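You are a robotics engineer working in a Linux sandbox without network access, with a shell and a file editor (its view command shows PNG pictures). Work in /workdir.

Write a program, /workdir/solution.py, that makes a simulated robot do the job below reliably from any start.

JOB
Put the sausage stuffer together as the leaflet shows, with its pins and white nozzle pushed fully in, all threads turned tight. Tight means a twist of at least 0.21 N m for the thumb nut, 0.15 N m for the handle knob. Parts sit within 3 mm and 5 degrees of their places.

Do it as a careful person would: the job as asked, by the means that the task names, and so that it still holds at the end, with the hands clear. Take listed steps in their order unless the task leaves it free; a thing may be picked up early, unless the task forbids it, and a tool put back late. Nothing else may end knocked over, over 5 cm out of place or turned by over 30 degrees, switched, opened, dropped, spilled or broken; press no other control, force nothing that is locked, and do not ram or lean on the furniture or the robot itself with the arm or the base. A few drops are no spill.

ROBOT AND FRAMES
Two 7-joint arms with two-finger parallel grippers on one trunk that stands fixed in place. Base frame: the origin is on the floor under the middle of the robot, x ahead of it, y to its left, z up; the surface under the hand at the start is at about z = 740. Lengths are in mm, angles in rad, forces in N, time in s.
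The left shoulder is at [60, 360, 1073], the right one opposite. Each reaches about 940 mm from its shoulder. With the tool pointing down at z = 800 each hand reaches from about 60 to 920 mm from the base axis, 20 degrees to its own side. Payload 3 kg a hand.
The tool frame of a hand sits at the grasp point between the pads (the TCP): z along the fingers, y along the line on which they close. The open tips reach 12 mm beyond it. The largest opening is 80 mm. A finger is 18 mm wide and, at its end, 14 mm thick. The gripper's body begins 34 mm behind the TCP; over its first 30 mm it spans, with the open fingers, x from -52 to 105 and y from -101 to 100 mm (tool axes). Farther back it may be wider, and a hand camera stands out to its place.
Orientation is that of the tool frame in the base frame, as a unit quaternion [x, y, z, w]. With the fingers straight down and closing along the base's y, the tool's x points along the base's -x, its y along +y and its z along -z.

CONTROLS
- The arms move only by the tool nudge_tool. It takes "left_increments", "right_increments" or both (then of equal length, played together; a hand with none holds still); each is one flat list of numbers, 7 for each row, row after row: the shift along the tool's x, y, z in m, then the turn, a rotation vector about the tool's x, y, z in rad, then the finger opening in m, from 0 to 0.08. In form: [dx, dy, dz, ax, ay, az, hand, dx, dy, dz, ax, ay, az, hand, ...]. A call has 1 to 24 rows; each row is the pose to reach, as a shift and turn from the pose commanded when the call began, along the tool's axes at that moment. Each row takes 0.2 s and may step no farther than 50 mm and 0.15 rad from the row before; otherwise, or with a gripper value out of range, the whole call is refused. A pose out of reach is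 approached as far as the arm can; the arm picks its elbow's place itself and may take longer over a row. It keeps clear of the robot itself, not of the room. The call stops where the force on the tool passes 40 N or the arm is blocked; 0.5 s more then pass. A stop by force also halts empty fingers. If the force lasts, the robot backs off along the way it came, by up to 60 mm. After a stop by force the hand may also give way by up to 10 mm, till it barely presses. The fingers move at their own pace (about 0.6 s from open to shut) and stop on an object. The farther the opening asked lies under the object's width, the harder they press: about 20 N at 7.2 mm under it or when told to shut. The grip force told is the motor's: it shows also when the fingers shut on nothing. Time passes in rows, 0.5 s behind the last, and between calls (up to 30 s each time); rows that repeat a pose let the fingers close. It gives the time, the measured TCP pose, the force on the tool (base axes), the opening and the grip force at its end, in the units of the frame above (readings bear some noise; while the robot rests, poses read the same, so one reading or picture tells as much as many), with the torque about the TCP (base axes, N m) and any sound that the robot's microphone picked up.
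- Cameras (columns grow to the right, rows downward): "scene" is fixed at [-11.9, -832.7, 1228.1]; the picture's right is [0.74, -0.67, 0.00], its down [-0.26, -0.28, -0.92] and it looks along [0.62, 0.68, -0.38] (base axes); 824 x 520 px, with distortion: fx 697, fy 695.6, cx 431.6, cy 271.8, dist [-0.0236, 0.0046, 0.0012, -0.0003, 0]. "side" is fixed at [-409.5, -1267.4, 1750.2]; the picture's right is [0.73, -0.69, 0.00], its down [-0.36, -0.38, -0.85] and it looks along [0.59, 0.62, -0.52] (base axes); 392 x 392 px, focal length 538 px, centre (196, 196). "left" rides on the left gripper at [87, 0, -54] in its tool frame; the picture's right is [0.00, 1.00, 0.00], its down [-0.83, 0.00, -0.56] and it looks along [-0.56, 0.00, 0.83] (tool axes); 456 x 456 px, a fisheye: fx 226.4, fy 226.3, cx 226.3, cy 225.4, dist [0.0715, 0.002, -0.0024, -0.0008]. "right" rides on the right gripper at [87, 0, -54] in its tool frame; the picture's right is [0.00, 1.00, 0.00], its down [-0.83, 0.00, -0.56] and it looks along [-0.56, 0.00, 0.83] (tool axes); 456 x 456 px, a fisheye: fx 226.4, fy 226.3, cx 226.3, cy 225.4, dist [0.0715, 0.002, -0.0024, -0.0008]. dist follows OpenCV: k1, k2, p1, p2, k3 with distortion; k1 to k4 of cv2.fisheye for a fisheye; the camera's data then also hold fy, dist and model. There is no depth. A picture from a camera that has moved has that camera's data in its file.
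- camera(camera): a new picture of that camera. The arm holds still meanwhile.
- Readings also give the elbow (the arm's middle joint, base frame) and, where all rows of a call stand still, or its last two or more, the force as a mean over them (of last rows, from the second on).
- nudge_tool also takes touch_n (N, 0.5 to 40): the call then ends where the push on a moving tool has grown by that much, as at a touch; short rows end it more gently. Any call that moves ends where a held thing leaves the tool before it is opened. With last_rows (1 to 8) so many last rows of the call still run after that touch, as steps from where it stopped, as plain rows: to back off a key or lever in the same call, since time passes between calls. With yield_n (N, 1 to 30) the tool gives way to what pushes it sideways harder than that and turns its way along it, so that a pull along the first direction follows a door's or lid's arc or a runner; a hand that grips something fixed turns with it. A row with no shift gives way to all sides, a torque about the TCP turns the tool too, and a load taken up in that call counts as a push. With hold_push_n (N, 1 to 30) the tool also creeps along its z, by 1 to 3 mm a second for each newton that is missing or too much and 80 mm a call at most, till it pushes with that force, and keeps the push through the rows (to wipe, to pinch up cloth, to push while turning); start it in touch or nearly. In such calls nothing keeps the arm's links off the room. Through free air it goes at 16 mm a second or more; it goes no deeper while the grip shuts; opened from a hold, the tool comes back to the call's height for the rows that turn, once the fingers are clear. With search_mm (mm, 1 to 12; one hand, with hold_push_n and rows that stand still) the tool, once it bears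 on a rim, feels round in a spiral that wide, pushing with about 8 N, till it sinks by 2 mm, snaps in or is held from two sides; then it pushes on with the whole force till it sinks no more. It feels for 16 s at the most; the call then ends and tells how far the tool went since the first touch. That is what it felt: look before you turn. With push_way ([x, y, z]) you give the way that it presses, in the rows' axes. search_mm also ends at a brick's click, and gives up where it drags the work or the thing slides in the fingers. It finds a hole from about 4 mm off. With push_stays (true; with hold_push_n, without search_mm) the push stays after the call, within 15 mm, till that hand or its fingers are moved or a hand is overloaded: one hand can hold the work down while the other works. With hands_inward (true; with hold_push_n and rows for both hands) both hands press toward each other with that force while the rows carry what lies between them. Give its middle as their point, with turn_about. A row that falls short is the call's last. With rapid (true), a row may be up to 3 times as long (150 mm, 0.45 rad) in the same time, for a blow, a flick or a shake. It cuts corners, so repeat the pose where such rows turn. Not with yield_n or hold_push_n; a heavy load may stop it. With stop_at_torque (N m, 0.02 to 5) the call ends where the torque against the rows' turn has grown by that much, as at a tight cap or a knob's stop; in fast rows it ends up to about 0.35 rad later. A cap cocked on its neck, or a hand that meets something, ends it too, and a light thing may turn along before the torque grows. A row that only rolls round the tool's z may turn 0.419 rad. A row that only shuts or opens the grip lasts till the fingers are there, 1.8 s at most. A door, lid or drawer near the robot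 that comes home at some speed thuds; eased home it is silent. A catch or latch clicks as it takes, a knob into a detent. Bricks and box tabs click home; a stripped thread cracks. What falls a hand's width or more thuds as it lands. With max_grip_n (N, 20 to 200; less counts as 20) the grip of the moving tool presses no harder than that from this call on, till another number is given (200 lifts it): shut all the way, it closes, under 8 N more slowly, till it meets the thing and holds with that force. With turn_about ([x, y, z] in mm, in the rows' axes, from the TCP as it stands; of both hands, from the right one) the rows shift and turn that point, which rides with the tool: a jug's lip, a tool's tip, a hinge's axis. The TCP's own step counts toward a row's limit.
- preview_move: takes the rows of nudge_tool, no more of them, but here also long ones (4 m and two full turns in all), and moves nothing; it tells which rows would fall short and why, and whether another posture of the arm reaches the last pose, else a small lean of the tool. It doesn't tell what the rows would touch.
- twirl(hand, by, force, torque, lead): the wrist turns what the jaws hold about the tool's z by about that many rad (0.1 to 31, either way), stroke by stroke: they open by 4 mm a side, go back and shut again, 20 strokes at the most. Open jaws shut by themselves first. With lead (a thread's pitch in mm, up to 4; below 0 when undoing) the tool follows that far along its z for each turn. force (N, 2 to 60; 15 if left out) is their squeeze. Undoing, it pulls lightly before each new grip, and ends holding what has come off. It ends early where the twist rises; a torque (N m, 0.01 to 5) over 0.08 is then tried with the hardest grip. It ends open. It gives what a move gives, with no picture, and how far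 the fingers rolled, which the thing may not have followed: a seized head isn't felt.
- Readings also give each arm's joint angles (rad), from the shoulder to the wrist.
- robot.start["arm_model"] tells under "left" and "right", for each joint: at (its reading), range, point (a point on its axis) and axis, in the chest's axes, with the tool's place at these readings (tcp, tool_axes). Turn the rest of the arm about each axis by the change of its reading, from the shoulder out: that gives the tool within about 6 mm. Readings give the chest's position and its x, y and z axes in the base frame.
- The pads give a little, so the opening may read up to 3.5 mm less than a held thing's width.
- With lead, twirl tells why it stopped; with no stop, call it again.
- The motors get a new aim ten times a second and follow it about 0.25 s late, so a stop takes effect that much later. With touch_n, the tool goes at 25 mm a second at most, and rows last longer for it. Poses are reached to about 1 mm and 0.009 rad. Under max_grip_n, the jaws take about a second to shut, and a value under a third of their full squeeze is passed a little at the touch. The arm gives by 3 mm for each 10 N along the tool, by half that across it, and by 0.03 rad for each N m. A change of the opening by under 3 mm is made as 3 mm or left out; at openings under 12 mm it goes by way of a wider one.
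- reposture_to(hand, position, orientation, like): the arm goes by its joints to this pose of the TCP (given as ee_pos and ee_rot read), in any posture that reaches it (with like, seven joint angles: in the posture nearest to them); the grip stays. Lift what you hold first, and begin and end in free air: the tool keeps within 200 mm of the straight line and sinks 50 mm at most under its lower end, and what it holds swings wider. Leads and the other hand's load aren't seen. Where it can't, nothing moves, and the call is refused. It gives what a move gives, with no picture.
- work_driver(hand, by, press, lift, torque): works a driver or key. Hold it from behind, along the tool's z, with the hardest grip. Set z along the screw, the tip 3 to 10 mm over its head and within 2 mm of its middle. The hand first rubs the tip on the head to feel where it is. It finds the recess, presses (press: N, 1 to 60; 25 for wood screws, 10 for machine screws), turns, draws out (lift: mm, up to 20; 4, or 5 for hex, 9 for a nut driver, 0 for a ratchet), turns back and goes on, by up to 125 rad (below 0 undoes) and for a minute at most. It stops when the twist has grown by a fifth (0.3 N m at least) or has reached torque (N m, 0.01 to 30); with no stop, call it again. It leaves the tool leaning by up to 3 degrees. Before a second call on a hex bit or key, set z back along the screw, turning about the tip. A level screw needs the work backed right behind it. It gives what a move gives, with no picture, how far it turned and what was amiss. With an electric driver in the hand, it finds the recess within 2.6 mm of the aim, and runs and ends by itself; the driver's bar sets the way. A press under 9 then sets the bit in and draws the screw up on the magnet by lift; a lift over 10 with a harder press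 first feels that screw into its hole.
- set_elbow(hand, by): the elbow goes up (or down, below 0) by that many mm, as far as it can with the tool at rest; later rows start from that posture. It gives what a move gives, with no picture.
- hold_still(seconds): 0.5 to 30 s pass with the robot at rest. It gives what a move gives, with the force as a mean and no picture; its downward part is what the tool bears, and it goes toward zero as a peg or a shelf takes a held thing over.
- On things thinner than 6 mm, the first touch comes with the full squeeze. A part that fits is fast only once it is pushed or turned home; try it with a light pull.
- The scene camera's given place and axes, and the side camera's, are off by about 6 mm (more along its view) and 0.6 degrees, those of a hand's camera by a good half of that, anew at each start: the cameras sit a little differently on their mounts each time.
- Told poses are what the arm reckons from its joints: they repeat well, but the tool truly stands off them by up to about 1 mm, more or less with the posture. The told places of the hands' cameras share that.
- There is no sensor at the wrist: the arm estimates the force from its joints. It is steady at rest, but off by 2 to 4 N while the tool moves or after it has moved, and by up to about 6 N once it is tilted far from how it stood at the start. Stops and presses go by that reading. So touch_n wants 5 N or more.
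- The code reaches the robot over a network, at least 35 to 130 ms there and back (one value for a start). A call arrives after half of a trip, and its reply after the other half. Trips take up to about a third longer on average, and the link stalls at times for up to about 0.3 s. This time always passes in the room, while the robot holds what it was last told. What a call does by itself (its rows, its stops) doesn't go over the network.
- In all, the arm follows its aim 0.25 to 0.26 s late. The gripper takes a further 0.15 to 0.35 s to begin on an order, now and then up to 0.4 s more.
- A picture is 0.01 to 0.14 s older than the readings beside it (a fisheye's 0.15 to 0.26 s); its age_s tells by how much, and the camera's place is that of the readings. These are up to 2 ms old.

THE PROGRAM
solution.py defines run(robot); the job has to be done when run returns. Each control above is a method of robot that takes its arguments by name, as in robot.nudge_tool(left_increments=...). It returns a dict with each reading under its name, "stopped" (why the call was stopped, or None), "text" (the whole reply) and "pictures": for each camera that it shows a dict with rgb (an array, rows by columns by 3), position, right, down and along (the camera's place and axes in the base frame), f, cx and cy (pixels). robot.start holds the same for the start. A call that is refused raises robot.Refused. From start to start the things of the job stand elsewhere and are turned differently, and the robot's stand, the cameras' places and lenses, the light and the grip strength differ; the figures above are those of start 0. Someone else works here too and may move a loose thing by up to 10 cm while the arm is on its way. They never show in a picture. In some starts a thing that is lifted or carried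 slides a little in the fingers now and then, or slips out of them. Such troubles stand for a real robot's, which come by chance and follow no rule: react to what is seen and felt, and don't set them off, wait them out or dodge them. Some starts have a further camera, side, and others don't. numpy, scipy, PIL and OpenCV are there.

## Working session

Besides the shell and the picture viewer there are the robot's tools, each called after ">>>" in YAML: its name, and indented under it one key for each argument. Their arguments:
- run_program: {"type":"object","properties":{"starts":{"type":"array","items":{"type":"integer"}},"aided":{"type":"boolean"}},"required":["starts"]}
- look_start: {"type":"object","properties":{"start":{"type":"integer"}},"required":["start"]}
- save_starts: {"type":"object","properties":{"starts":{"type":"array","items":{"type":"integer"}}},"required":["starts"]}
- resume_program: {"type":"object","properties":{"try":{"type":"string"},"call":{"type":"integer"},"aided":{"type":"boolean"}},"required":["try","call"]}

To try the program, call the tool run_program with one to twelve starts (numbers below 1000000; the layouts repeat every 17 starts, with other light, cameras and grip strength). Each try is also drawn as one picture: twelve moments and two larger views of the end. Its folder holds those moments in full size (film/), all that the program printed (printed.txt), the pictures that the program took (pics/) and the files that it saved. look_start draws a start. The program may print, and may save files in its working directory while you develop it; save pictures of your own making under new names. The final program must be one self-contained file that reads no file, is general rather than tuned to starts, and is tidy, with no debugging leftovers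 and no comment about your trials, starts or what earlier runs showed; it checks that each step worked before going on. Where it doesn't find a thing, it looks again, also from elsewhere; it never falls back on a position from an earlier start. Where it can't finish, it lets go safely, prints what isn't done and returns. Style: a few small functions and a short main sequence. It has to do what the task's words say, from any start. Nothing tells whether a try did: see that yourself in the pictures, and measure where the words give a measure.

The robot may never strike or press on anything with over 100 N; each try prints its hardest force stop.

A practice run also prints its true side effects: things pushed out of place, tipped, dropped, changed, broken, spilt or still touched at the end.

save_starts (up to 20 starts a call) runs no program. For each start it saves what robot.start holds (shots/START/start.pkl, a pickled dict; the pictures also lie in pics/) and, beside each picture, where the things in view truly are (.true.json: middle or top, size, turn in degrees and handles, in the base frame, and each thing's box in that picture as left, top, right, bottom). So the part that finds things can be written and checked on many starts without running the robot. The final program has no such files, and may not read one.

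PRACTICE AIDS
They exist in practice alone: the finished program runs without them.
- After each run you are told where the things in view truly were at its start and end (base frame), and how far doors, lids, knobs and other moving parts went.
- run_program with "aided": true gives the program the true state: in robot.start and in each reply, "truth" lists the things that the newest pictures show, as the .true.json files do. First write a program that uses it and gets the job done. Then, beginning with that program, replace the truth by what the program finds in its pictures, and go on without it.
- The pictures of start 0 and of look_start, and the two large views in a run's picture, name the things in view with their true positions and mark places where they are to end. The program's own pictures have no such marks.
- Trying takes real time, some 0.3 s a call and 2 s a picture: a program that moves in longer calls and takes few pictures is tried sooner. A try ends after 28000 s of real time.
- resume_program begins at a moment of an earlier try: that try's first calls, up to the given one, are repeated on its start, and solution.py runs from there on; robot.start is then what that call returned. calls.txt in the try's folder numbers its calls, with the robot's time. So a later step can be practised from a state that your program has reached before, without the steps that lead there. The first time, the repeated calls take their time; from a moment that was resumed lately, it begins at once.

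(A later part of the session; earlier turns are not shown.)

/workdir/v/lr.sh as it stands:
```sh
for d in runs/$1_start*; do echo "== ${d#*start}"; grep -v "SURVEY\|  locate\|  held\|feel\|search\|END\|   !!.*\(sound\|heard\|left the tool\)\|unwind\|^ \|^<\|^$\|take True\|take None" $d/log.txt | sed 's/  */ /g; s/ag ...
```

>>> run_program:
  starts: [0,1,3,5,7,8,11,12,14,16]
  aided: true

```text
start 0: the program ran to its end; ended at 292 s after 174 calls; force stops 0; side effects: none; picture: runs/063_start0/film.png
truly, at the start (base frame, mm): stuffer base middle [636.0, -150.0, 768.0], turned -90.0 degrees; column middle [728.0, 148.0, 834.0], turned -109.0 degrees; lock pin middle [516.0, -224.0, 748.0], turned -177.0 degrees; column middle [710.0, 96.0, 834.0], turned -109.0 degrees; lock pin middle [435.0, -8.0, 748.0], turned 150.0 degrees; stuffer barrel middle [634.0, -367.0, 797.0], turned 118.0 degrees; wide nozzle middle [646.0, 126.0, 770.0], turned -91.0 degrees; plunger middle [551.0, -572.0, 850.0], turned -177.0 degrees; barrel cover middle [476.0, -403.0, 754.0], turned -132.0 degrees; cross bar middle [583.0, 258.0, 746.0], turned 7.0 degrees; plunger handle middle [465.0, 115.0, 748.0], turned 150.0 degrees; narrow nozzle middle [692.0, 46.0, 827.0], turned -109.0 degrees; thumb nut middle [497.0, -21.0, 751.0], turned -103.0 degrees; thumb nut middle [759.0, -83.0, 751.0], turned -55.0 degrees; handle knob middle [473.0, -93.0, 752.0], turned 7.0 degrees; parts holder middle [676.0, 113.0, 767.0], turned -109.0 degrees
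truly, at the end (base frame, mm): stuffer base middle [636.0, -150.0, 768.0], turned -90.0 degrees; column middle [728.0, 148.0, 834.0], turned -109.0 degrees; lock pin middle [516.0, -224.0, 748.0], turned -177.0 degrees; column middle [710.0, 96.0, 834.0], turned -109.0 degrees; lock pin middle [435.0, -8.0, 748.0], turned 150.0 degrees; stuffer barrel middle [634.0, -367.0, 797.0], turned 118.0 degrees; wide nozzle middle [646.0, 126.0, 770.0], turned -91.0 degrees; plunger middle [551.0, -572.0, 850.0], turned -177.0 degrees; barrel cover middle [476.0, -403.0, 754.0], turned -132.0 degrees; cross bar middle [583.0, 258.0, 746.0], turned 7.0 degrees; plunger handle middle [465.0, 115.0, 748.0], turned 150.0 degrees; narrow nozzle middle [692.0, 46.0, 827.0], turned -109.0 degrees; thumb nut middle [497.0, -21.0, 751.0], turned -103.0 degrees; thumb nut middle [759.0, -83.0, 751.0], turned -55.0 degrees; handle knob middle [945.0, 432.0, 753.0], turned 65.0 degrees; parts holder middle [676.0, 113.0, 767.0], turned -109.0 degrees

start 1: the program ran to its end; ended at 358 s after 201 calls; force stops 0; side effects: none; picture: runs/063_start1/film.png
truly, at the start (base frame, mm): stuffer base middle [672.0, -140.0, 768.0], turned -88.0 degrees; column middle [717.0, 186.0, 834.0], turned -62.0 degrees; lock pin middle [783.0, -255.0, 748.0], turned -177.0 degrees; column middle [742.0, 137.0, 834.0], turned -62.0 degrees; lock pin middle [520.0, -208.0, 748.0], turned -161.0 degrees; stuffer barrel middle [785.0, -389.0, 797.0], turned 152.0 degrees; wide nozzle middle [677.0, 112.0, 770.0], turned -44.0 degrees; plunger middle [774.0, -552.0, 850.0], turned -82.0 degrees; barrel cover middle [625.0, -469.0, 754.0], turned -129.0 degrees; cross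 bar middle [580.0, 130.0, 746.0], turned -90.0 degrees; plunger handle middle [511.0, 185.0, 748.0], turned -112.0 degrees; narrow nozzle middle [767.0, 90.0, 827.0], turned -62.0 degrees; thumb nut middle [469.0, 60.0, 751.0], turned 55.0 degrees; thumb nut middle [550.0, -277.0, 751.0], turned 175.0 degrees; handle knob middle [483.0, -311.0, 752.0], turned 136.0 degrees; parts holder middle [707.0, 125.0, 767.0], turned -62.0 degrees
truly, at the end (base frame, mm): stuffer base middle [672.0, -140.0, 768.0], turned -88.0 degrees; column middle [717.0, 186.0, 834.0], turned -62.0 degrees; lock pin middle [783.0, -255.0, 748.0], turned -177.0 degrees; column middle [742.0, 137.0, 834.0], turned -62.0 degrees; lock pin middle [520.0, -208.0, 748.0], turned -161.0 degrees; stuffer barrel middle [785.0, -389.0, 797.0], turned 152.0 degrees; wide nozzle middle [677.0, 112.0, 770.0], turned -44.0 degrees; plunger middle [774.0, -552.0, 850.0], turned -82.0 degrees; barrel cover middle [625.0, -465.0, 754.0], turned -129.0 degrees; cross bar middle [580.0, 130.0, 746.0], turned -90.0 degrees; plunger handle middle [511.0, 185.0, 748.0], turned -112.0 degrees; narrow nozzle middle [767.0, 90.0, 827.0], turned -62.0 degrees; thumb nut middle [469.0, 60.0, 751.0], turned 55.0 degrees; thumb nut middle [550.0, -277.0, 751.0], turned 175.0 degrees; handle knob middle [559.0, 349.0, 753.0], turned 1.0 degrees; parts holder middle [707.0, 125.0, 767.0], turned -62.0 degrees
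CRASH .twist),2),s.width))
                      ~~~^^^^^^^^^^
  File "solution.py", line 410, in move
    raise Trouble("the %s arm stopped: %s" % (self.side, stopped))
<run_path>.Trouble: the left arm stopped: stopped in row 3 (left hand): the arm was blocked; the commanded pose is now the measured one

start 3: the program ran to its end; ended at 402 s after 226 calls; force stops 0; side effects: none; picture: runs/063_start3/film.png
truly, at the start (base frame, mm): stuffer base middle [679.0, -23.0, 768.0], turned -175.0 degrees; column middle [767.0, 331.0, 834.0], turned -86.0 degrees; lock pin middle [660.0, 144.0, 748.0], turned -111.0 degrees; column middle [770.0, 277.0, 834.0], turned -86.0 degrees; lock pin middle [508.0, -87.0, 748.0], turned -176.0 degrees; stuffer barrel middle [734.0, -260.0, 797.0], turned 140.0 degrees; wide nozzle middle [700.0, 279.0, 770.0], turned -68.0 degrees; plunger middle [633.0, -487.0, 850.0], turned -130.0 degrees; barrel cover middle [569.0, -200.0, 754.0], turned 64.0 degrees; cross bar middle [560.0, 303.0, 746.0], turned 105.0 degrees; plunger handle middle [462.0, 80.0, 748.0], turned -110.0 degrees; narrow nozzle middle [774.0, 224.0, 827.0], turned -86.0 degrees; thumb nut middle [418.0, -334.0, 751.0], turned -104.0 degrees; thumb nut middle [505.0, -312.0, 751.0], turned 120.0 degrees; handle knob middle [473.0, -255.0, 752.0], turned -11.0 degrees; parts holder middle [733.0, 279.0, 767.0], turned -86.0 degrees
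truly, at the end (base frame, mm): stuffer base middle [679.0, -23.0, 768.0], turned -175.0 degrees; column middle [767.0, 331.0, 834.0], turned -86.0 degrees; lock pin middle [651.0, 154.0, 748.0], turned -144.0 degrees; column middle [770.0, 277.0, 834.0], turned -86.0 degrees; lock pin middle [508.0, -87.0, 748.0], turned -176.0 degrees; stuffer barrel middle [734.0, -260.0, 797.0], turned 140.0 degrees; wide nozzle middle [700.0, 279.0, 770.0], turned -68.0 degrees; plunger middle [633.0, -487.0, 850.0], turned -130.0 degrees; barrel cover middle [567.0, -194.0, 754.0], turned 64.0 degrees; cross bar middle [560.0, 303.0, 746.0], turned 105.0 degrees; plunger handle middle [457.0, 83.0, 748.0], turned -106.0 degrees; narrow nozzle middle [774.0, 224.0, 827.0], turned -86.0 degrees; thumb nut middle [418.0, -334.0, 751.0], turned -104.0 degrees; thumb nut middle [505.0, -312.0, 751.0], turned 120.0 degrees; handle knob middle [473.0, -255.0, 752.0], turned -11.0 degrees; parts holder middle [733.0, 279.0, 767.0], turned -86.0 degrees

start 5: the program ran to its end; ended at 249 s after 126 calls; force stops 0; side effects: none; picture: runs/063_start5/film.png
truly, at the start (base frame, mm): stuffer base middle [739.0, -25.0, 768.0], turned -96.0 degrees; column middle [752.0, 324.0, 834.0], turned -73.0 degrees; lock pin middle [619.0, -256.0, 748.0], turned 59.0 degrees; column middle [769.0, 272.0, 834.0], turned -73.0 degrees; lock pin middle [589.0, 370.0, 748.0], turned -88.0 degrees; stuffer barrel middle [751.0, -321.0, 797.0], turned 15.0 degrees; wide nozzle middle [700.0, 258.0, 770.0], turned -54.0 degrees; plunger middle [883.0, -371.0, 850.0], turned -69.0 degrees; barrel cover middle [613.0, -517.0, 754.0], turned -8.0 degrees; cross bar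 middle [873.0, 230.0, 746.0], turned -91.0 degrees; plunger handle middle [590.0, 71.0, 748.0], turned 114.0 degrees; narrow nozzle middle [784.0, 221.0, 827.0], turned -73.0 degrees; thumb nut middle [556.0, -60.0, 751.0], turned -6.0 degrees; thumb nut middle [556.0, -195.0, 751.0], turned -147.0 degrees; handle knob middle [539.0, -398.0, 752.0], turned -82.0 degrees; parts holder middle [731.0, 266.0, 767.0], turned -73.0 degrees
truly, at the end (base frame, mm): stuffer base middle [739.0, -25.0, 768.0], turned -96.0 degrees; column middle [752.0, 324.0, 834.0], turned -73.0 degrees; lock pin middle [619.0, -256.0, 748.0], turned 59.0 degrees; column middle [769.0, 272.0, 834.0], turned -73.0 degrees; lock pin middle [589.0, 370.0, 748.0], turned -88.0 degrees; stuffer barrel middle [751.0, -321.0, 797.0], turned 15.0 degrees; wide nozzle middle [700.0, 258.0, 770.0], turned -54.0 degrees; plunger middle [883.0, -371.0, 850.0], turned -69.0 degrees; barrel cover middle [613.0, -517.0, 754.0], turned -8.0 degrees; cross bar middle [873.0, 230.0, 746.0], turned -91.0 degrees; plunger handle middle [590.0, 71.0, 748.0], turned 114.0 degrees; narrow nozzle middle [784.0, 221.0, 827.0], turned -73.0 degrees; thumb nut middle [556.0, -60.0, 751.0], turned -6.0 degrees; thumb nut middle [545.0, -176.0, 751.0], turned -95.0 degrees; handle knob middle [588.0, -382.0, 755.0], turned 49.0 degrees
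CRASH s.width))
                      ~~~^^^^^^^^^^
  File "solution.py", line 410, in move
    raise Trouble("the %s arm stopped: %s" % (self.side, stopped))
<run_path>.Trouble: the right arm stopped: stopped in row 6 (right hand): the held thing left the tool; the commanded pose is now the measured one

start 7: the program ran to its end; ended at 444 s after 228 calls; force stops 0; side effects: none; picture: runs/063_start7/film.png
truly, at the start (base frame, mm): stuffer base middle [740.0, -74.0, 768.0], turned 106.0 degrees; column middle [785.0, 253.0, 834.0], turned -102.0 degrees; lock pin middle [578.0, -41.0, 748.0], turned -101.0 degrees; column middle [773.0, 199.0, 834.0], turned -102.0 degrees; lock pin middle [478.0, 44.0, 748.0], turned -176.0 degrees; stuffer barrel middle [624.0, -341.0, 797.0], turned -18.0 degrees; wide nozzle middle [706.0, 221.0, 770.0], turned -83.0 degrees; plunger middle [800.0, -375.0, 850.0], turned 97.0 degrees; barrel cover middle [589.0, -487.0, 754.0], turned -77.0 degrees; cross bar middle [578.0, 241.0, 746.0], turned 87.0 degrees; plunger handle middle [486.0, 279.0, 748.0], turned 10.0 degrees; narrow nozzle middle [762.0, 148.0, 827.0], turned -102.0 degrees; thumb nut middle [814.0, -249.0, 751.0], turned 81.0 degrees; thumb nut middle [600.0, -229.0, 751.0], turned 104.0 degrees; handle knob middle [489.0, -159.0, 752.0], turned -158.0 degrees; parts holder middle [738.0, 212.0, 767.0], turned -102.0 degrees
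truly, at the end (base frame, mm): stuffer base middle [740.0, -74.0, 768.0], turned 106.0 degrees; column middle [785.0, 253.0, 834.0], turned -102.0 degrees; lock pin middle [578.0, -41.0, 748.0], turned -101.0 degrees; column middle [773.0, 199.0, 834.0], turned -102.0 degrees; lock pin middle [478.0, 44.0, 748.0], turned -176.0 degrees; stuffer barrel middle [624.0, -341.0, 797.0], turned -18.0 degrees; wide nozzle middle [706.0, 221.0, 770.0], turned -83.0 degrees; plunger middle [800.0, -375.0, 850.0], turned 97.0 degrees; barrel cover middle [589.0, -487.0, 754.0], turned -77.0 degrees; cross bar middle [578.0, 241.0, 746.0], turned 87.0 degrees; plunger handle middle [504.0, 332.0, 748.0], turned 10.0 degrees; narrow nozzle middle [762.0, 148.0, 827.0], turned -102.0 degrees; thumb nut middle [467.0, 175.0, 751.0], turned -160.0 degrees; thumb nut middle [600.0, -229.0, 751.0], turned 104.0 degrees; handle knob middle [489.0, -159.0, 752.0], turned -158.0 degrees; parts holder middle [738.0, 212.0, 767.0], turned -102.0 degrees

start 8: the program ran to its end; ended at 388 s after 232 calls; force stops 0; side effects: none; picture: runs/063_start8/film.png
truly, at the start (base frame, mm): stuffer base middle [775.0, -161.0, 768.0], turned -88.0 degrees; column middle [743.0, 235.0, 834.0], turned -92.0 degrees; lock pin middle [573.0, -231.0, 748.0], turned -10.0 degrees; column middle [741.0, 180.0, 834.0], turned -92.0 degrees; lock pin middle [491.0, 8.0, 748.0], turned -50.0 degrees; stuffer barrel middle [799.0, -351.0, 797.0], turned -91.0 degrees; wide nozzle middle [672.0, 190.0, 770.0], turned -73.0 degrees; plunger middle [534.0, -87.0, 850.0], turned -106.0 degrees; barrel cover middle [710.0, -547.0, 754.0], turned -5.0 degrees; cross bar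 middle [567.0, 141.0, 746.0], turned 91.0 degrees; plunger handle middle [509.0, 177.0, 748.0], turned -78.0 degrees; narrow nozzle middle [740.0, 127.0, 827.0], turned -92.0 degrees; thumb nut middle [611.0, -403.0, 751.0], turned -51.0 degrees; thumb nut middle [644.0, -24.0, 751.0], turned -119.0 degrees; handle knob middle [825.0, -443.0, 752.0], turned 176.0 degrees; parts holder middle [704.0, 186.0, 767.0], turned -92.0 degrees
truly, at the end (base frame, mm): stuffer base middle [775.0, -161.0, 768.0], turned -88.0 degrees; column middle [743.0, 235.0, 834.0], turned -92.0 degrees; lock pin middle [589.0, -251.0, 748.0], turned 84.0 degrees; column middle [741.0, 180.0, 834.0], turned -92.0 degrees; lock pin middle [491.0, 8.0, 748.0], turned -50.0 degrees; stuffer barrel middle [799.0, -351.0, 797.0], turned -91.0 degrees; wide nozzle middle [672.0, 190.0, 770.0], turned -73.0 degrees; plunger middle [534.0, -87.0, 850.0], turned -106.0 degrees; barrel cover middle [717.0, -544.0, 754.0], turned -5.0 degrees; cross bar middle [566.0, 142.0, 746.0], turned 88.0 degrees; plunger handle middle [509.0, 177.0, 748.0], turned -78.0 degrees; narrow nozzle middle [740.0, 127.0, 827.0], turned -92.0 degrees; thumb nut middle [611.0, -403.0, 751.0], turned -51.0 degrees; thumb nut middle [644.0, -24.0, 751.0], turned -119.0 degrees; handle knob middle [825.0, -443.0, 752.0], turned 176.0 degrees; parts holder middle [704.0, 186.0, 767.0], turned -92.0 degrees

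start 11: the program ran to its end; ended at 487 s after 262 calls; force stops 0; side effects: none; picture: runs/063_start11/film.png
truly, at the start (base frame, mm): stuffer base middle [743.0, -62.0, 768.0], turned -82.0 degrees; column middle [822.0, 279.0, 834.0], turned -106.0 degrees; lock pin middle [498.0, 21.0, 748.0], turned 134.0 degrees; column middle [807.0, 226.0, 834.0], turned -106.0 degrees; lock pin middle [580.0, -119.0, 748.0], turned 162.0 degrees; stuffer barrel middle [784.0, -356.0, 797.0], turned 26.0 degrees; wide nozzle middle [742.0, 253.0, 770.0], turned -88.0 degrees; plunger middle [761.0, -536.0, 850.0], turned 9.0 degrees; barrel cover middle [538.0, -223.0, 754.0], turned -90.0 degrees; cross bar middle [599.0, 245.0, 746.0], turned -79.0 degrees; plunger handle middle [590.0, 67.0, 748.0], turned 39.0 degrees; narrow nozzle middle [792.0, 175.0, 827.0], turned -106.0 degrees; thumb nut middle [505.0, -95.0, 751.0], turned -110.0 degrees; thumb nut middle [581.0, -17.0, 751.0], turned -78.0 degrees; handle knob middle [530.0, -381.0, 752.0], turned -8.0 degrees
truly, at the end (base frame, mm): stuffer base middle [743.0, -62.0, 768.0], turned -82.0 degrees; column middle [822.0, 279.0, 834.0], turned -106.0 degrees; lock pin middle [498.0, 21.0, 748.0], turned 134.0 degrees; column middle [807.0, 226.0, 834.0], turned -106.0 degrees; lock pin middle [580.0, -119.0, 748.0], turned 162.0 degrees; stuffer barrel middle [784.0, -356.0, 797.0], turned 26.0 degrees; wide nozzle middle [742.0, 253.0, 770.0], turned -88.0 degrees; plunger middle [761.0, -536.0, 850.0], turned 9.0 degrees; barrel cover middle [538.0, -223.0, 754.0], turned -90.0 degrees; cross bar middle [603.0, 249.0, 746.0], turned -80.0 degrees; plunger handle middle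 [594.0, 68.0, 748.0], turned 50.0 degrees; narrow nozzle middle [792.0, 175.0, 827.0], turned -106.0 degrees; thumb nut middle [530.0, -89.0, 751.0], turned -52.0 degrees; thumb nut middle [581.0, -17.0, 751.0], turned -78.0 degrees; handle knob middle [530.0, -381.0, 752.0], turned -8.0 degrees; parts holder middle [772.0, 241.0, 767.0], turned -106.0 degrees

start 12: the program ran to its end; ended at 928 s after 475 calls; force stops 0; side effects: none; picture: runs/063_start12/film.png
truly, at the start (base frame, mm): stuffer base middle [701.0, -156.0, 768.0], turned -90.0 degrees; column middle [711.0, 137.0, 834.0], turned -83.0 degrees; lock pin middle [476.0, -256.0, 748.0], turned -109.0 degrees; column middle [718.0, 82.0, 834.0], turned -83.0 degrees; lock pin middle [465.0, -4.0, 748.0], turned -72.0 degrees; stuffer barrel middle [708.0, -432.0, 797.0], turned 109.0 degrees; wide nozzle middle [648.0, 81.0, 770.0], turned -65.0 degrees; plunger middle [705.0, -595.0, 850.0], turned -30.0 degrees; barrel cover middle [523.0, -376.0, 754.0], turned -81.0 degrees; cross bar middle [514.0, 139.0, 746.0], turned -126.0 degrees; plunger handle middle [652.0, 260.0, 748.0], turned -76.0 degrees; narrow nozzle middle [724.0, 29.0, 827.0], turned -83.0 degrees; thumb nut middle [518.0, -99.0, 751.0], turned -80.0 degrees; thumb nut middle [534.0, -187.0, 751.0], turned -88.0 degrees; handle knob middle [429.0, -364.0, 752.0], turned -108.0 degrees; parts holder middle [680.0, 83.0, 767.0], turned -83.0 degrees
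truly, at the end (base frame, mm): stuffer base middle [701.0, -156.0, 768.0], turned -90.0 degrees; column middle [711.0, 137.0, 834.0], turned -83.0 degrees; lock pin middle [793.0, 251.0, 748.0], turned -120.0 degrees; column middle [718.0, 82.0, 834.0], turned -83.0 degrees; lock pin middle [465.0, -4.0, 748.0], turned -72.0 degrees; stuffer barrel middle [708.0, -432.0, 797.0], turned 109.0 degrees; wide nozzle middle [648.0, 81.0, 770.0], turned -65.0 degrees; plunger middle [705.0, -595.0, 850.0], turned -30.0 degrees; barrel cover middle [523.0, -376.0, 754.0], turned -81.0 degrees; cross bar middle [514.0, 139.0, 746.0], turned -126.0 degrees; plunger handle middle [658.0, 260.0, 748.0], turned -77.0 degrees; narrow nozzle middle [724.0, 29.0, 827.0], turned -83.0 degrees; thumb nut middle [489.0, -99.0, 751.0], turned -11.0 degrees; thumb nut middle [521.0, -224.0, 751.0], turned 142.0 degrees; handle knob middle [429.0, -364.0, 752.0], turned -108.0 degrees; parts holder middle [680.0, 83.0, 767.0], turned -83.0 degrees

start 14: the program ran to its end; ended at 420 s after 233 calls; force stops 0; side effects: none; picture: runs/063_start14/film.png
truly, at the start (base frame, mm): stuffer base middle [771.0, -207.0, 768.0], turned 5.0 degrees; column middle [793.0, 223.0, 834.0], turned -52.0 degrees; lock pin middle [498.0, -203.0, 748.0], turned 157.0 degrees; column middle [827.0, 180.0, 834.0], turned -52.0 degrees; lock pin middle [589.0, -279.0, 748.0], turned -86.0 degrees; stuffer barrel middle [762.0, -384.0, 797.0], turned 78.0 degrees; wide nozzle middle [767.0, 143.0, 770.0], turned -34.0 degrees; plunger middle [723.0, -604.0, 850.0], turned -39.0 degrees; barrel cover middle [583.0, -405.0, 754.0], turned -27.0 degrees; cross bar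 middle [607.0, 132.0, 746.0], turned -107.0 degrees; plunger handle middle [719.0, 19.0, 748.0], turned 0.0 degrees; narrow nozzle middle [859.0, 138.0, 827.0], turned -52.0 degrees; thumb nut middle [596.0, -84.0, 751.0], turned 16.0 degrees; thumb nut middle [520.0, -22.0, 751.0], turned -2.0 degrees; handle knob middle [741.0, -490.0, 752.0], turned -10.0 degrees; parts holder middle [794.0, 161.0, 767.0], turned -52.0 degrees
truly, at the end (base frame, mm): stuffer base middle [771.0, -207.0, 768.0], turned 5.0 degrees; column middle [793.0, 223.0, 834.0], turned -52.0 degrees; lock pin middle [496.0, -205.0, 748.0], turned 153.0 degrees; column middle [827.0, 180.0, 834.0], turned -52.0 degrees; lock pin middle [510.0, -323.0, 748.0], turned -76.0 degrees; stuffer barrel middle [763.0, -384.0, 797.0], turned 78.0 degrees; wide nozzle middle [767.0, 143.0, 770.0], turned -34.0 degrees; plunger middle [723.0, -604.0, 850.0], turned -39.0 degrees; barrel cover middle [583.0, -405.0, 754.0], turned -27.0 degrees; cross bar middle [607.0, 132.0, 746.0], turned -107.0 degrees; plunger handle middle [719.0, 19.0, 748.0], turned 0.0 degrees; narrow nozzle middle [859.0, 138.0, 827.0], turned -52.0 degrees; thumb nut middle [524.0, -158.0, 751.0], turned 82.0 degrees; thumb nut middle [520.0, -22.0, 751.0], turned -2.0 degrees; handle knob middle [793.0, -427.0, 752.0], turned 62.0 degrees; parts holder middle [794.0, 161.0, 767.0], turned -52.0 degrees

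start 16: the program ran to its end; ended at 461 s after 253 calls; force stops 0; side effects: none; picture: runs/063_start16/film.png
truly, at the start (base frame, mm): stuffer base middle [641.0, -36.0, 768.0], turned -91.0 degrees; column middle [620.0, 245.0, 834.0], turned -95.0 degrees; lock pin middle [531.0, -205.0, 748.0], turned 172.0 degrees; column middle [616.0, 190.0, 834.0], turned -95.0 degrees; lock pin middle [659.0, -223.0, 748.0], turned -116.0 degrees; stuffer barrel middle [746.0, -371.0, 797.0], turned -173.0 degrees; wide nozzle middle [547.0, 203.0, 770.0], turned -76.0 degrees; plunger middle [464.0, -474.0, 850.0], turned -43.0 degrees; barrel cover middle [476.0, -19.0, 754.0], turned 178.0 degrees; cross bar middle [718.0, 263.0, 746.0], turned 94.0 degrees; plunger handle middle [445.0, 218.0, 748.0], turned 180.0 degrees; narrow nozzle middle [611.0, 138.0, 827.0], turned -95.0 degrees; thumb nut middle [592.0, -260.0, 751.0], turned -159.0 degrees; thumb nut middle [449.0, 145.0, 751.0], turned 111.0 degrees; handle knob middle [455.0, -146.0, 752.0], turned 165.0 degrees; parts holder middle [579.0, 198.0, 767.0], turned -95.0 degrees
truly, at the end (base frame, mm): stuffer base middle [641.0, -36.0, 768.0], turned -91.0 degrees; column middle [620.0, 245.0, 834.0], turned -95.0 degrees; lock pin middle [531.0, -205.0, 748.0], turned 172.0 degrees; column middle [616.0, 190.0, 834.0], turned -95.0 degrees; lock pin middle [659.0, -223.0, 748.0], turned -116.0 degrees; stuffer barrel middle [746.0, -371.0, 797.0], turned -173.0 degrees; wide nozzle middle [547.0, 203.0, 770.0], turned -76.0 degrees; plunger middle [465.0, -475.0, 850.0], turned -43.0 degrees; barrel cover middle [469.0, -18.0, 754.0], turned 178.0 degrees; cross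 bar middle [718.0, 263.0, 746.0], turned 94.0 degrees; plunger handle middle [445.0, 218.0, 748.0], turned 180.0 degrees; narrow nozzle middle [611.0, 138.0, 827.0], turned -95.0 degrees; thumb nut middle [549.0, -307.0, 751.0], turned 157.0 degrees; thumb nut middle [440.0, 84.0, 751.0], turned 109.0 degrees; handle knob middle [455.0, -146.0, 752.0], turned 165.0 degrees; parts holder middle [579.0, 198.0, 767.0], turned -95.0 degrees
```

```bash
cd /workdir; bash v/lr.sh 063
```

```text
== 0
40 DROP knob [470 -82 813];61 ex knob False at [446 -125 751] tip 0 f.00 0.31 [233 466 496] tilt 1;61 TROUBLE the knob is no longer where it was;92 ELBOW [289.0, 415.0, 1299] [764.7, 394.2, 1049];92 !!  | the left forearm leant on something, up to 22 N | stops so far: 1 | stopped in row 20 (left hand): th;92 ex knob None at [1102 464 753] tip 90 0.20 [-314 -83 293] tilt 1;92 TROUBLE the left arm  the arm was blocked (forearm on something outside);119 !!  | the left forearm leant on something, up to 25 N | stops so far: 2 | stopped in row 19 (left hand): t;119 ex knob None at [1098 460 753] tip 90 0.11 [-311 -84 297] tilt 1;119 TROUBLE the left arm  the arm was blocked (forearm on something outside);146 !!  | the left forearm leant on something, up to 47 N | hardest press of base, trunk or arm so far: 47 N |;146 ex knob None at [1098 460 753] tip 90 0.11 [-311 -91 303] tilt 1;146 TROUBLE the left arm  the arm was blocked (forearm on something outside);146 GAVE UP;174 FINAL {('handle knob', 90, 753.0)};
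== 1
41 DROP cover [626 -460 791];83 ex cover tip 0 f.80 0.42 [-2 -1 0] tilt 0;83 RECOVERED;83 SKIP pin;99 DROP knob [485 -304 812];142 ex knob tip 90 f.76 0.39 [-0 -2 -1] tilt 90;142 PLAN knob to [560 362] left grip 7;158 ELBOW [250.1, 426.0, 1331] [559.3, 347.5, 807];158 !!  | the left forearm leant on something, up to 14 N | stops so far: 1 | stopped in row 7 (left hand): th;158 TROUBLE the left arm  the arm was blocked (forearm on something outside);163 !!  | the left forearm leant on something, up to 31 N | stops so far: 2 | stopped in row 2 (left hand): th;163 TROUBLE the left arm  the arm was blocked;172 !!  | the left forearm leant on something, up to 22 N | stops so far: 3 | stopped in row 4 (left hand): th;172 ex knob None at [559 350 753] tip 90 0.23 [-1 -1 -1] tilt 90;172 TROUBLE the left arm  the arm was blocked (forearm on something outside);200 !!  | the left forearm leant on something, up to 37 N | stops so far: 4 | stopped in row 9 (left hand): th;200 ex knob None at [557 348 753] tip 90 0.24 [1 0 -1] tilt 90;200 TROUBLE the left arm  the arm was blocked (forearm on something outside);200 GAVE UP;201 !!  | the left forearm leant on something, up to 23 N | stops so far: 5 | stopped in row 3 (left hand): th;201 Traceback (most recent call last):;
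== 11
40 DROP nut [501 -87 787];82 ex nut tip 180 f.75 0.34 [-2 -2 0] tilt 180;82 PLAN nut to [514 -80] right grip 9;114 ex nut tip 0 f.82 0.39 [-2 -2 0] tilt 0;114 RECOVERED;131 DROP bar [598 245 813];163 ELBOW [285.0, 431.0, 1298] [695.3, 331.4, 888];174 ex bar tip 0 0.74 [1 -0 0] tilt 0;174 RECOVERED;190 DROP handle [594 66 785];233 ex handle tip 0 f.30 0.64 [-0 0 0] tilt 0;233 RECOVERED;262 FINAL set();
== 12
40 DROP nut [531 -192 777];81 ex nut tip 51 f.80 0.48 [0 -0 -1] tilt 51;81 PLAN pin to [793 250] left grip 0;104 PLAN nut to [521 -225] right grip 4;133 ex nut tip 0 f.73 0.42 [-2 0 0] tilt 0;133 RECOVERED;150 DROP nut [522 -99 795];192 ex nut tip 90 f.73 0.47 [-1 -0 -0] tilt 90;192 PLAN nut to [521 -100] left grip 3;207 TROUBLE the left arm  the held thing left the tool;249 ex nut tip 90 f.79 0.49 [-1 0 0] tilt 90;249 PLAN drag nut right [-76 -79];301 ex nut tip 90 f.73 0.44 [-2 0 -0] tilt 90;301 PLAN nut to [453 -121] right grip 8;331 ex nut tip 51 f.77 0.40 [-3 -1 -1] tilt 51;331 PLAN nut to [521 -100] left grip 0;346 TROUBLE the left arm  the held thing left the tool;388 ex nut tip 0 f.74 0.44 [-3 -0 0] tilt 0;388 RECOVERED;404 DROP handle [651 257 804];435 ELBOW [307.1, 424.2, 1277] [735.1, 291.9, 912];436 ELBOW [356.0, 438.0, 1186] [720.2, 281.5, 824];445 ex handle False at [657 258 748] tip 0 fill -0.00 0.49 [1 1 0] tilt 0;445 RECOVERED;475 FINAL set();
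== 14
41 DROP knob [749 -490 810];84 ex knob tip 0 f.81 0.57 [-0 1 0] tilt 0;84 RECOVERED;101 DROP nut [586 -82 781];144 ex nut tip 0 f.79 0.47 [-1 -0 0] tilt 0;144 RECOVERED;161 DROP pin [589 -280 807];202 ex pin tip 90 f.53 0.51 [-1 0 0] tilt 180;202 RECOVERED;233 FINAL {('lock pin', 180, 748.0)};
== 16
34 TROUBLE0 the nut is no longer where it was;34 DROP nut [451 145 740];73 ex nut tip 0 f.69 0.45 [0 0 0] tilt 0;73 RECOVERED;74 ELBOW [220.9, 409.0, 1353] [680.4, 328.7, 1249];89 DROP nut [590 -268 791];131 ex nut tip 180 f.74 0.36 [-0 -0 0] tilt 180;131 PLAN nut to [567 -320] right grip 9;163 ex nut tip 0 f.77 0.33 [-2 1 0] tilt 0;163 RECOVERED;180 DROP cover [470 -21 776];222 ex cover tip 0 f.76 0.41 [-3 -1 0] tilt 0;222 RECOVERED;253 FINAL set();
== 3
39 DROP pin [658 145 799];80 ex pin tip 90 f.58 0.50 [0 0 0] tilt 0;80 RECOVERED;95 DROP cover [567 -195 813];136 ex cover tip 0 f.75 0.46 [-0 -1 0] tilt 0;136 RECOVERED;136 SKIP pin;153 DROP handle [460 81 780];196 ex handle tip 0 0.74 [0 -0 0] tilt 0;196 RECOVERED;226 FINAL set();
== 5
40 DROP nut [549 -187 792];82 ex nut tip 180 f.74 0.24 [-7 32 50] tilt 36;82 PLAN nut to [551 -159] right grip 9;112 ex nut tip 0 f.84 0.30 [-0 1 0] tilt 0;112 RECOVERED;126 Traceback (most recent call last):;
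== 7
41 DROP nut [812 -253 809];84 ex nut tip 180 f.71 0.42 [1 -2 0] tilt 180;84 PLAN nut to [559 41] right grip 9;117 ex nut tip 51 f.74 0.45 [1 -1 -1] tilt 51;117 PLAN nut to [465 175] right grip 4;150 ex nut tip 0 f.74 0.45 [-0 -2 0] tilt 0;150 RECOVERED;151 ELBOW [223.0, 414.9, 1349] [681.3, 330.2, 1248];158 TROUBLE0 the handle is no longer where it was;158 DROP handle [486 278 740];197 ex handle False at [503 331 748] tip 0 f.00 0.61 [1 1 0] tilt 0;197 RECOVERED;228 FINAL set();
== 8
41 DROP pin [573 -232 793];83 ex pin tip 90 f.51 0.55 [-2 -0 0] tilt 180;83 RECOVERED;100 DROP bar [564 140 782];143 ex bar tip 0 0.82 [1 0 0] tilt 0;143 RECOVERED;143 SKIP handle;143 SKIP pin;144 ELBOW [220.0, 409.9, 1352] [680.1, 328.6, 1250];159 DROP cover [716 -545 798];201 ex cover tip 0 f.77 0.38 [-1 0 0] tilt 0;201 RECOVERED;232 FINAL {('lock pin', 180, 748.0)};
```

```bash
cd /workdir; wc -l src/*; ls; ls runs 2>/dev/null | tail -30
```

```text
  301 src/a_shapes.py
  135 src/b_arm.py
  387 src/c_vision.py
  107 src/d_bench.py
   88 src/e_grips.py
  281 src/f_plan.py
  191 src/g_survey.py
  248 src/h_work.py
   50 src/i_main.py
 1788 total
D4.pkl
D5.pkl
Dh.pkl
base4.pkl
base5.pkl
build.py
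d1.py
d2.py
d3.py
dev.py
devtail.py
dims.py
ed.py
exp.py
feas.py
geo0.py
layouts.py
lg.sh
lib0.py
pics
pr.sh
runs
sfm.py
shots
sim.py
solution.py
src
start0
states
t1.py
t2.py
t3.py
t4.py
t5.py
t6.py
t7.py
t8.py
t9.py
tools.py
v
vis.py
061_start12
061_start13
061_start2
061_start3
061_start4
061_start5
061_start6
061_start7
062_start0
062_start1
062_start11
062_start12
062_start13
062_start15
062_start2
062_start3
062_start5
062_start7
062_start8
062_start9
063_start0
063_start1
063_start11
063_start12
063_start14
063_start16
063_start3
063_start5
063_start7
063_start8
```

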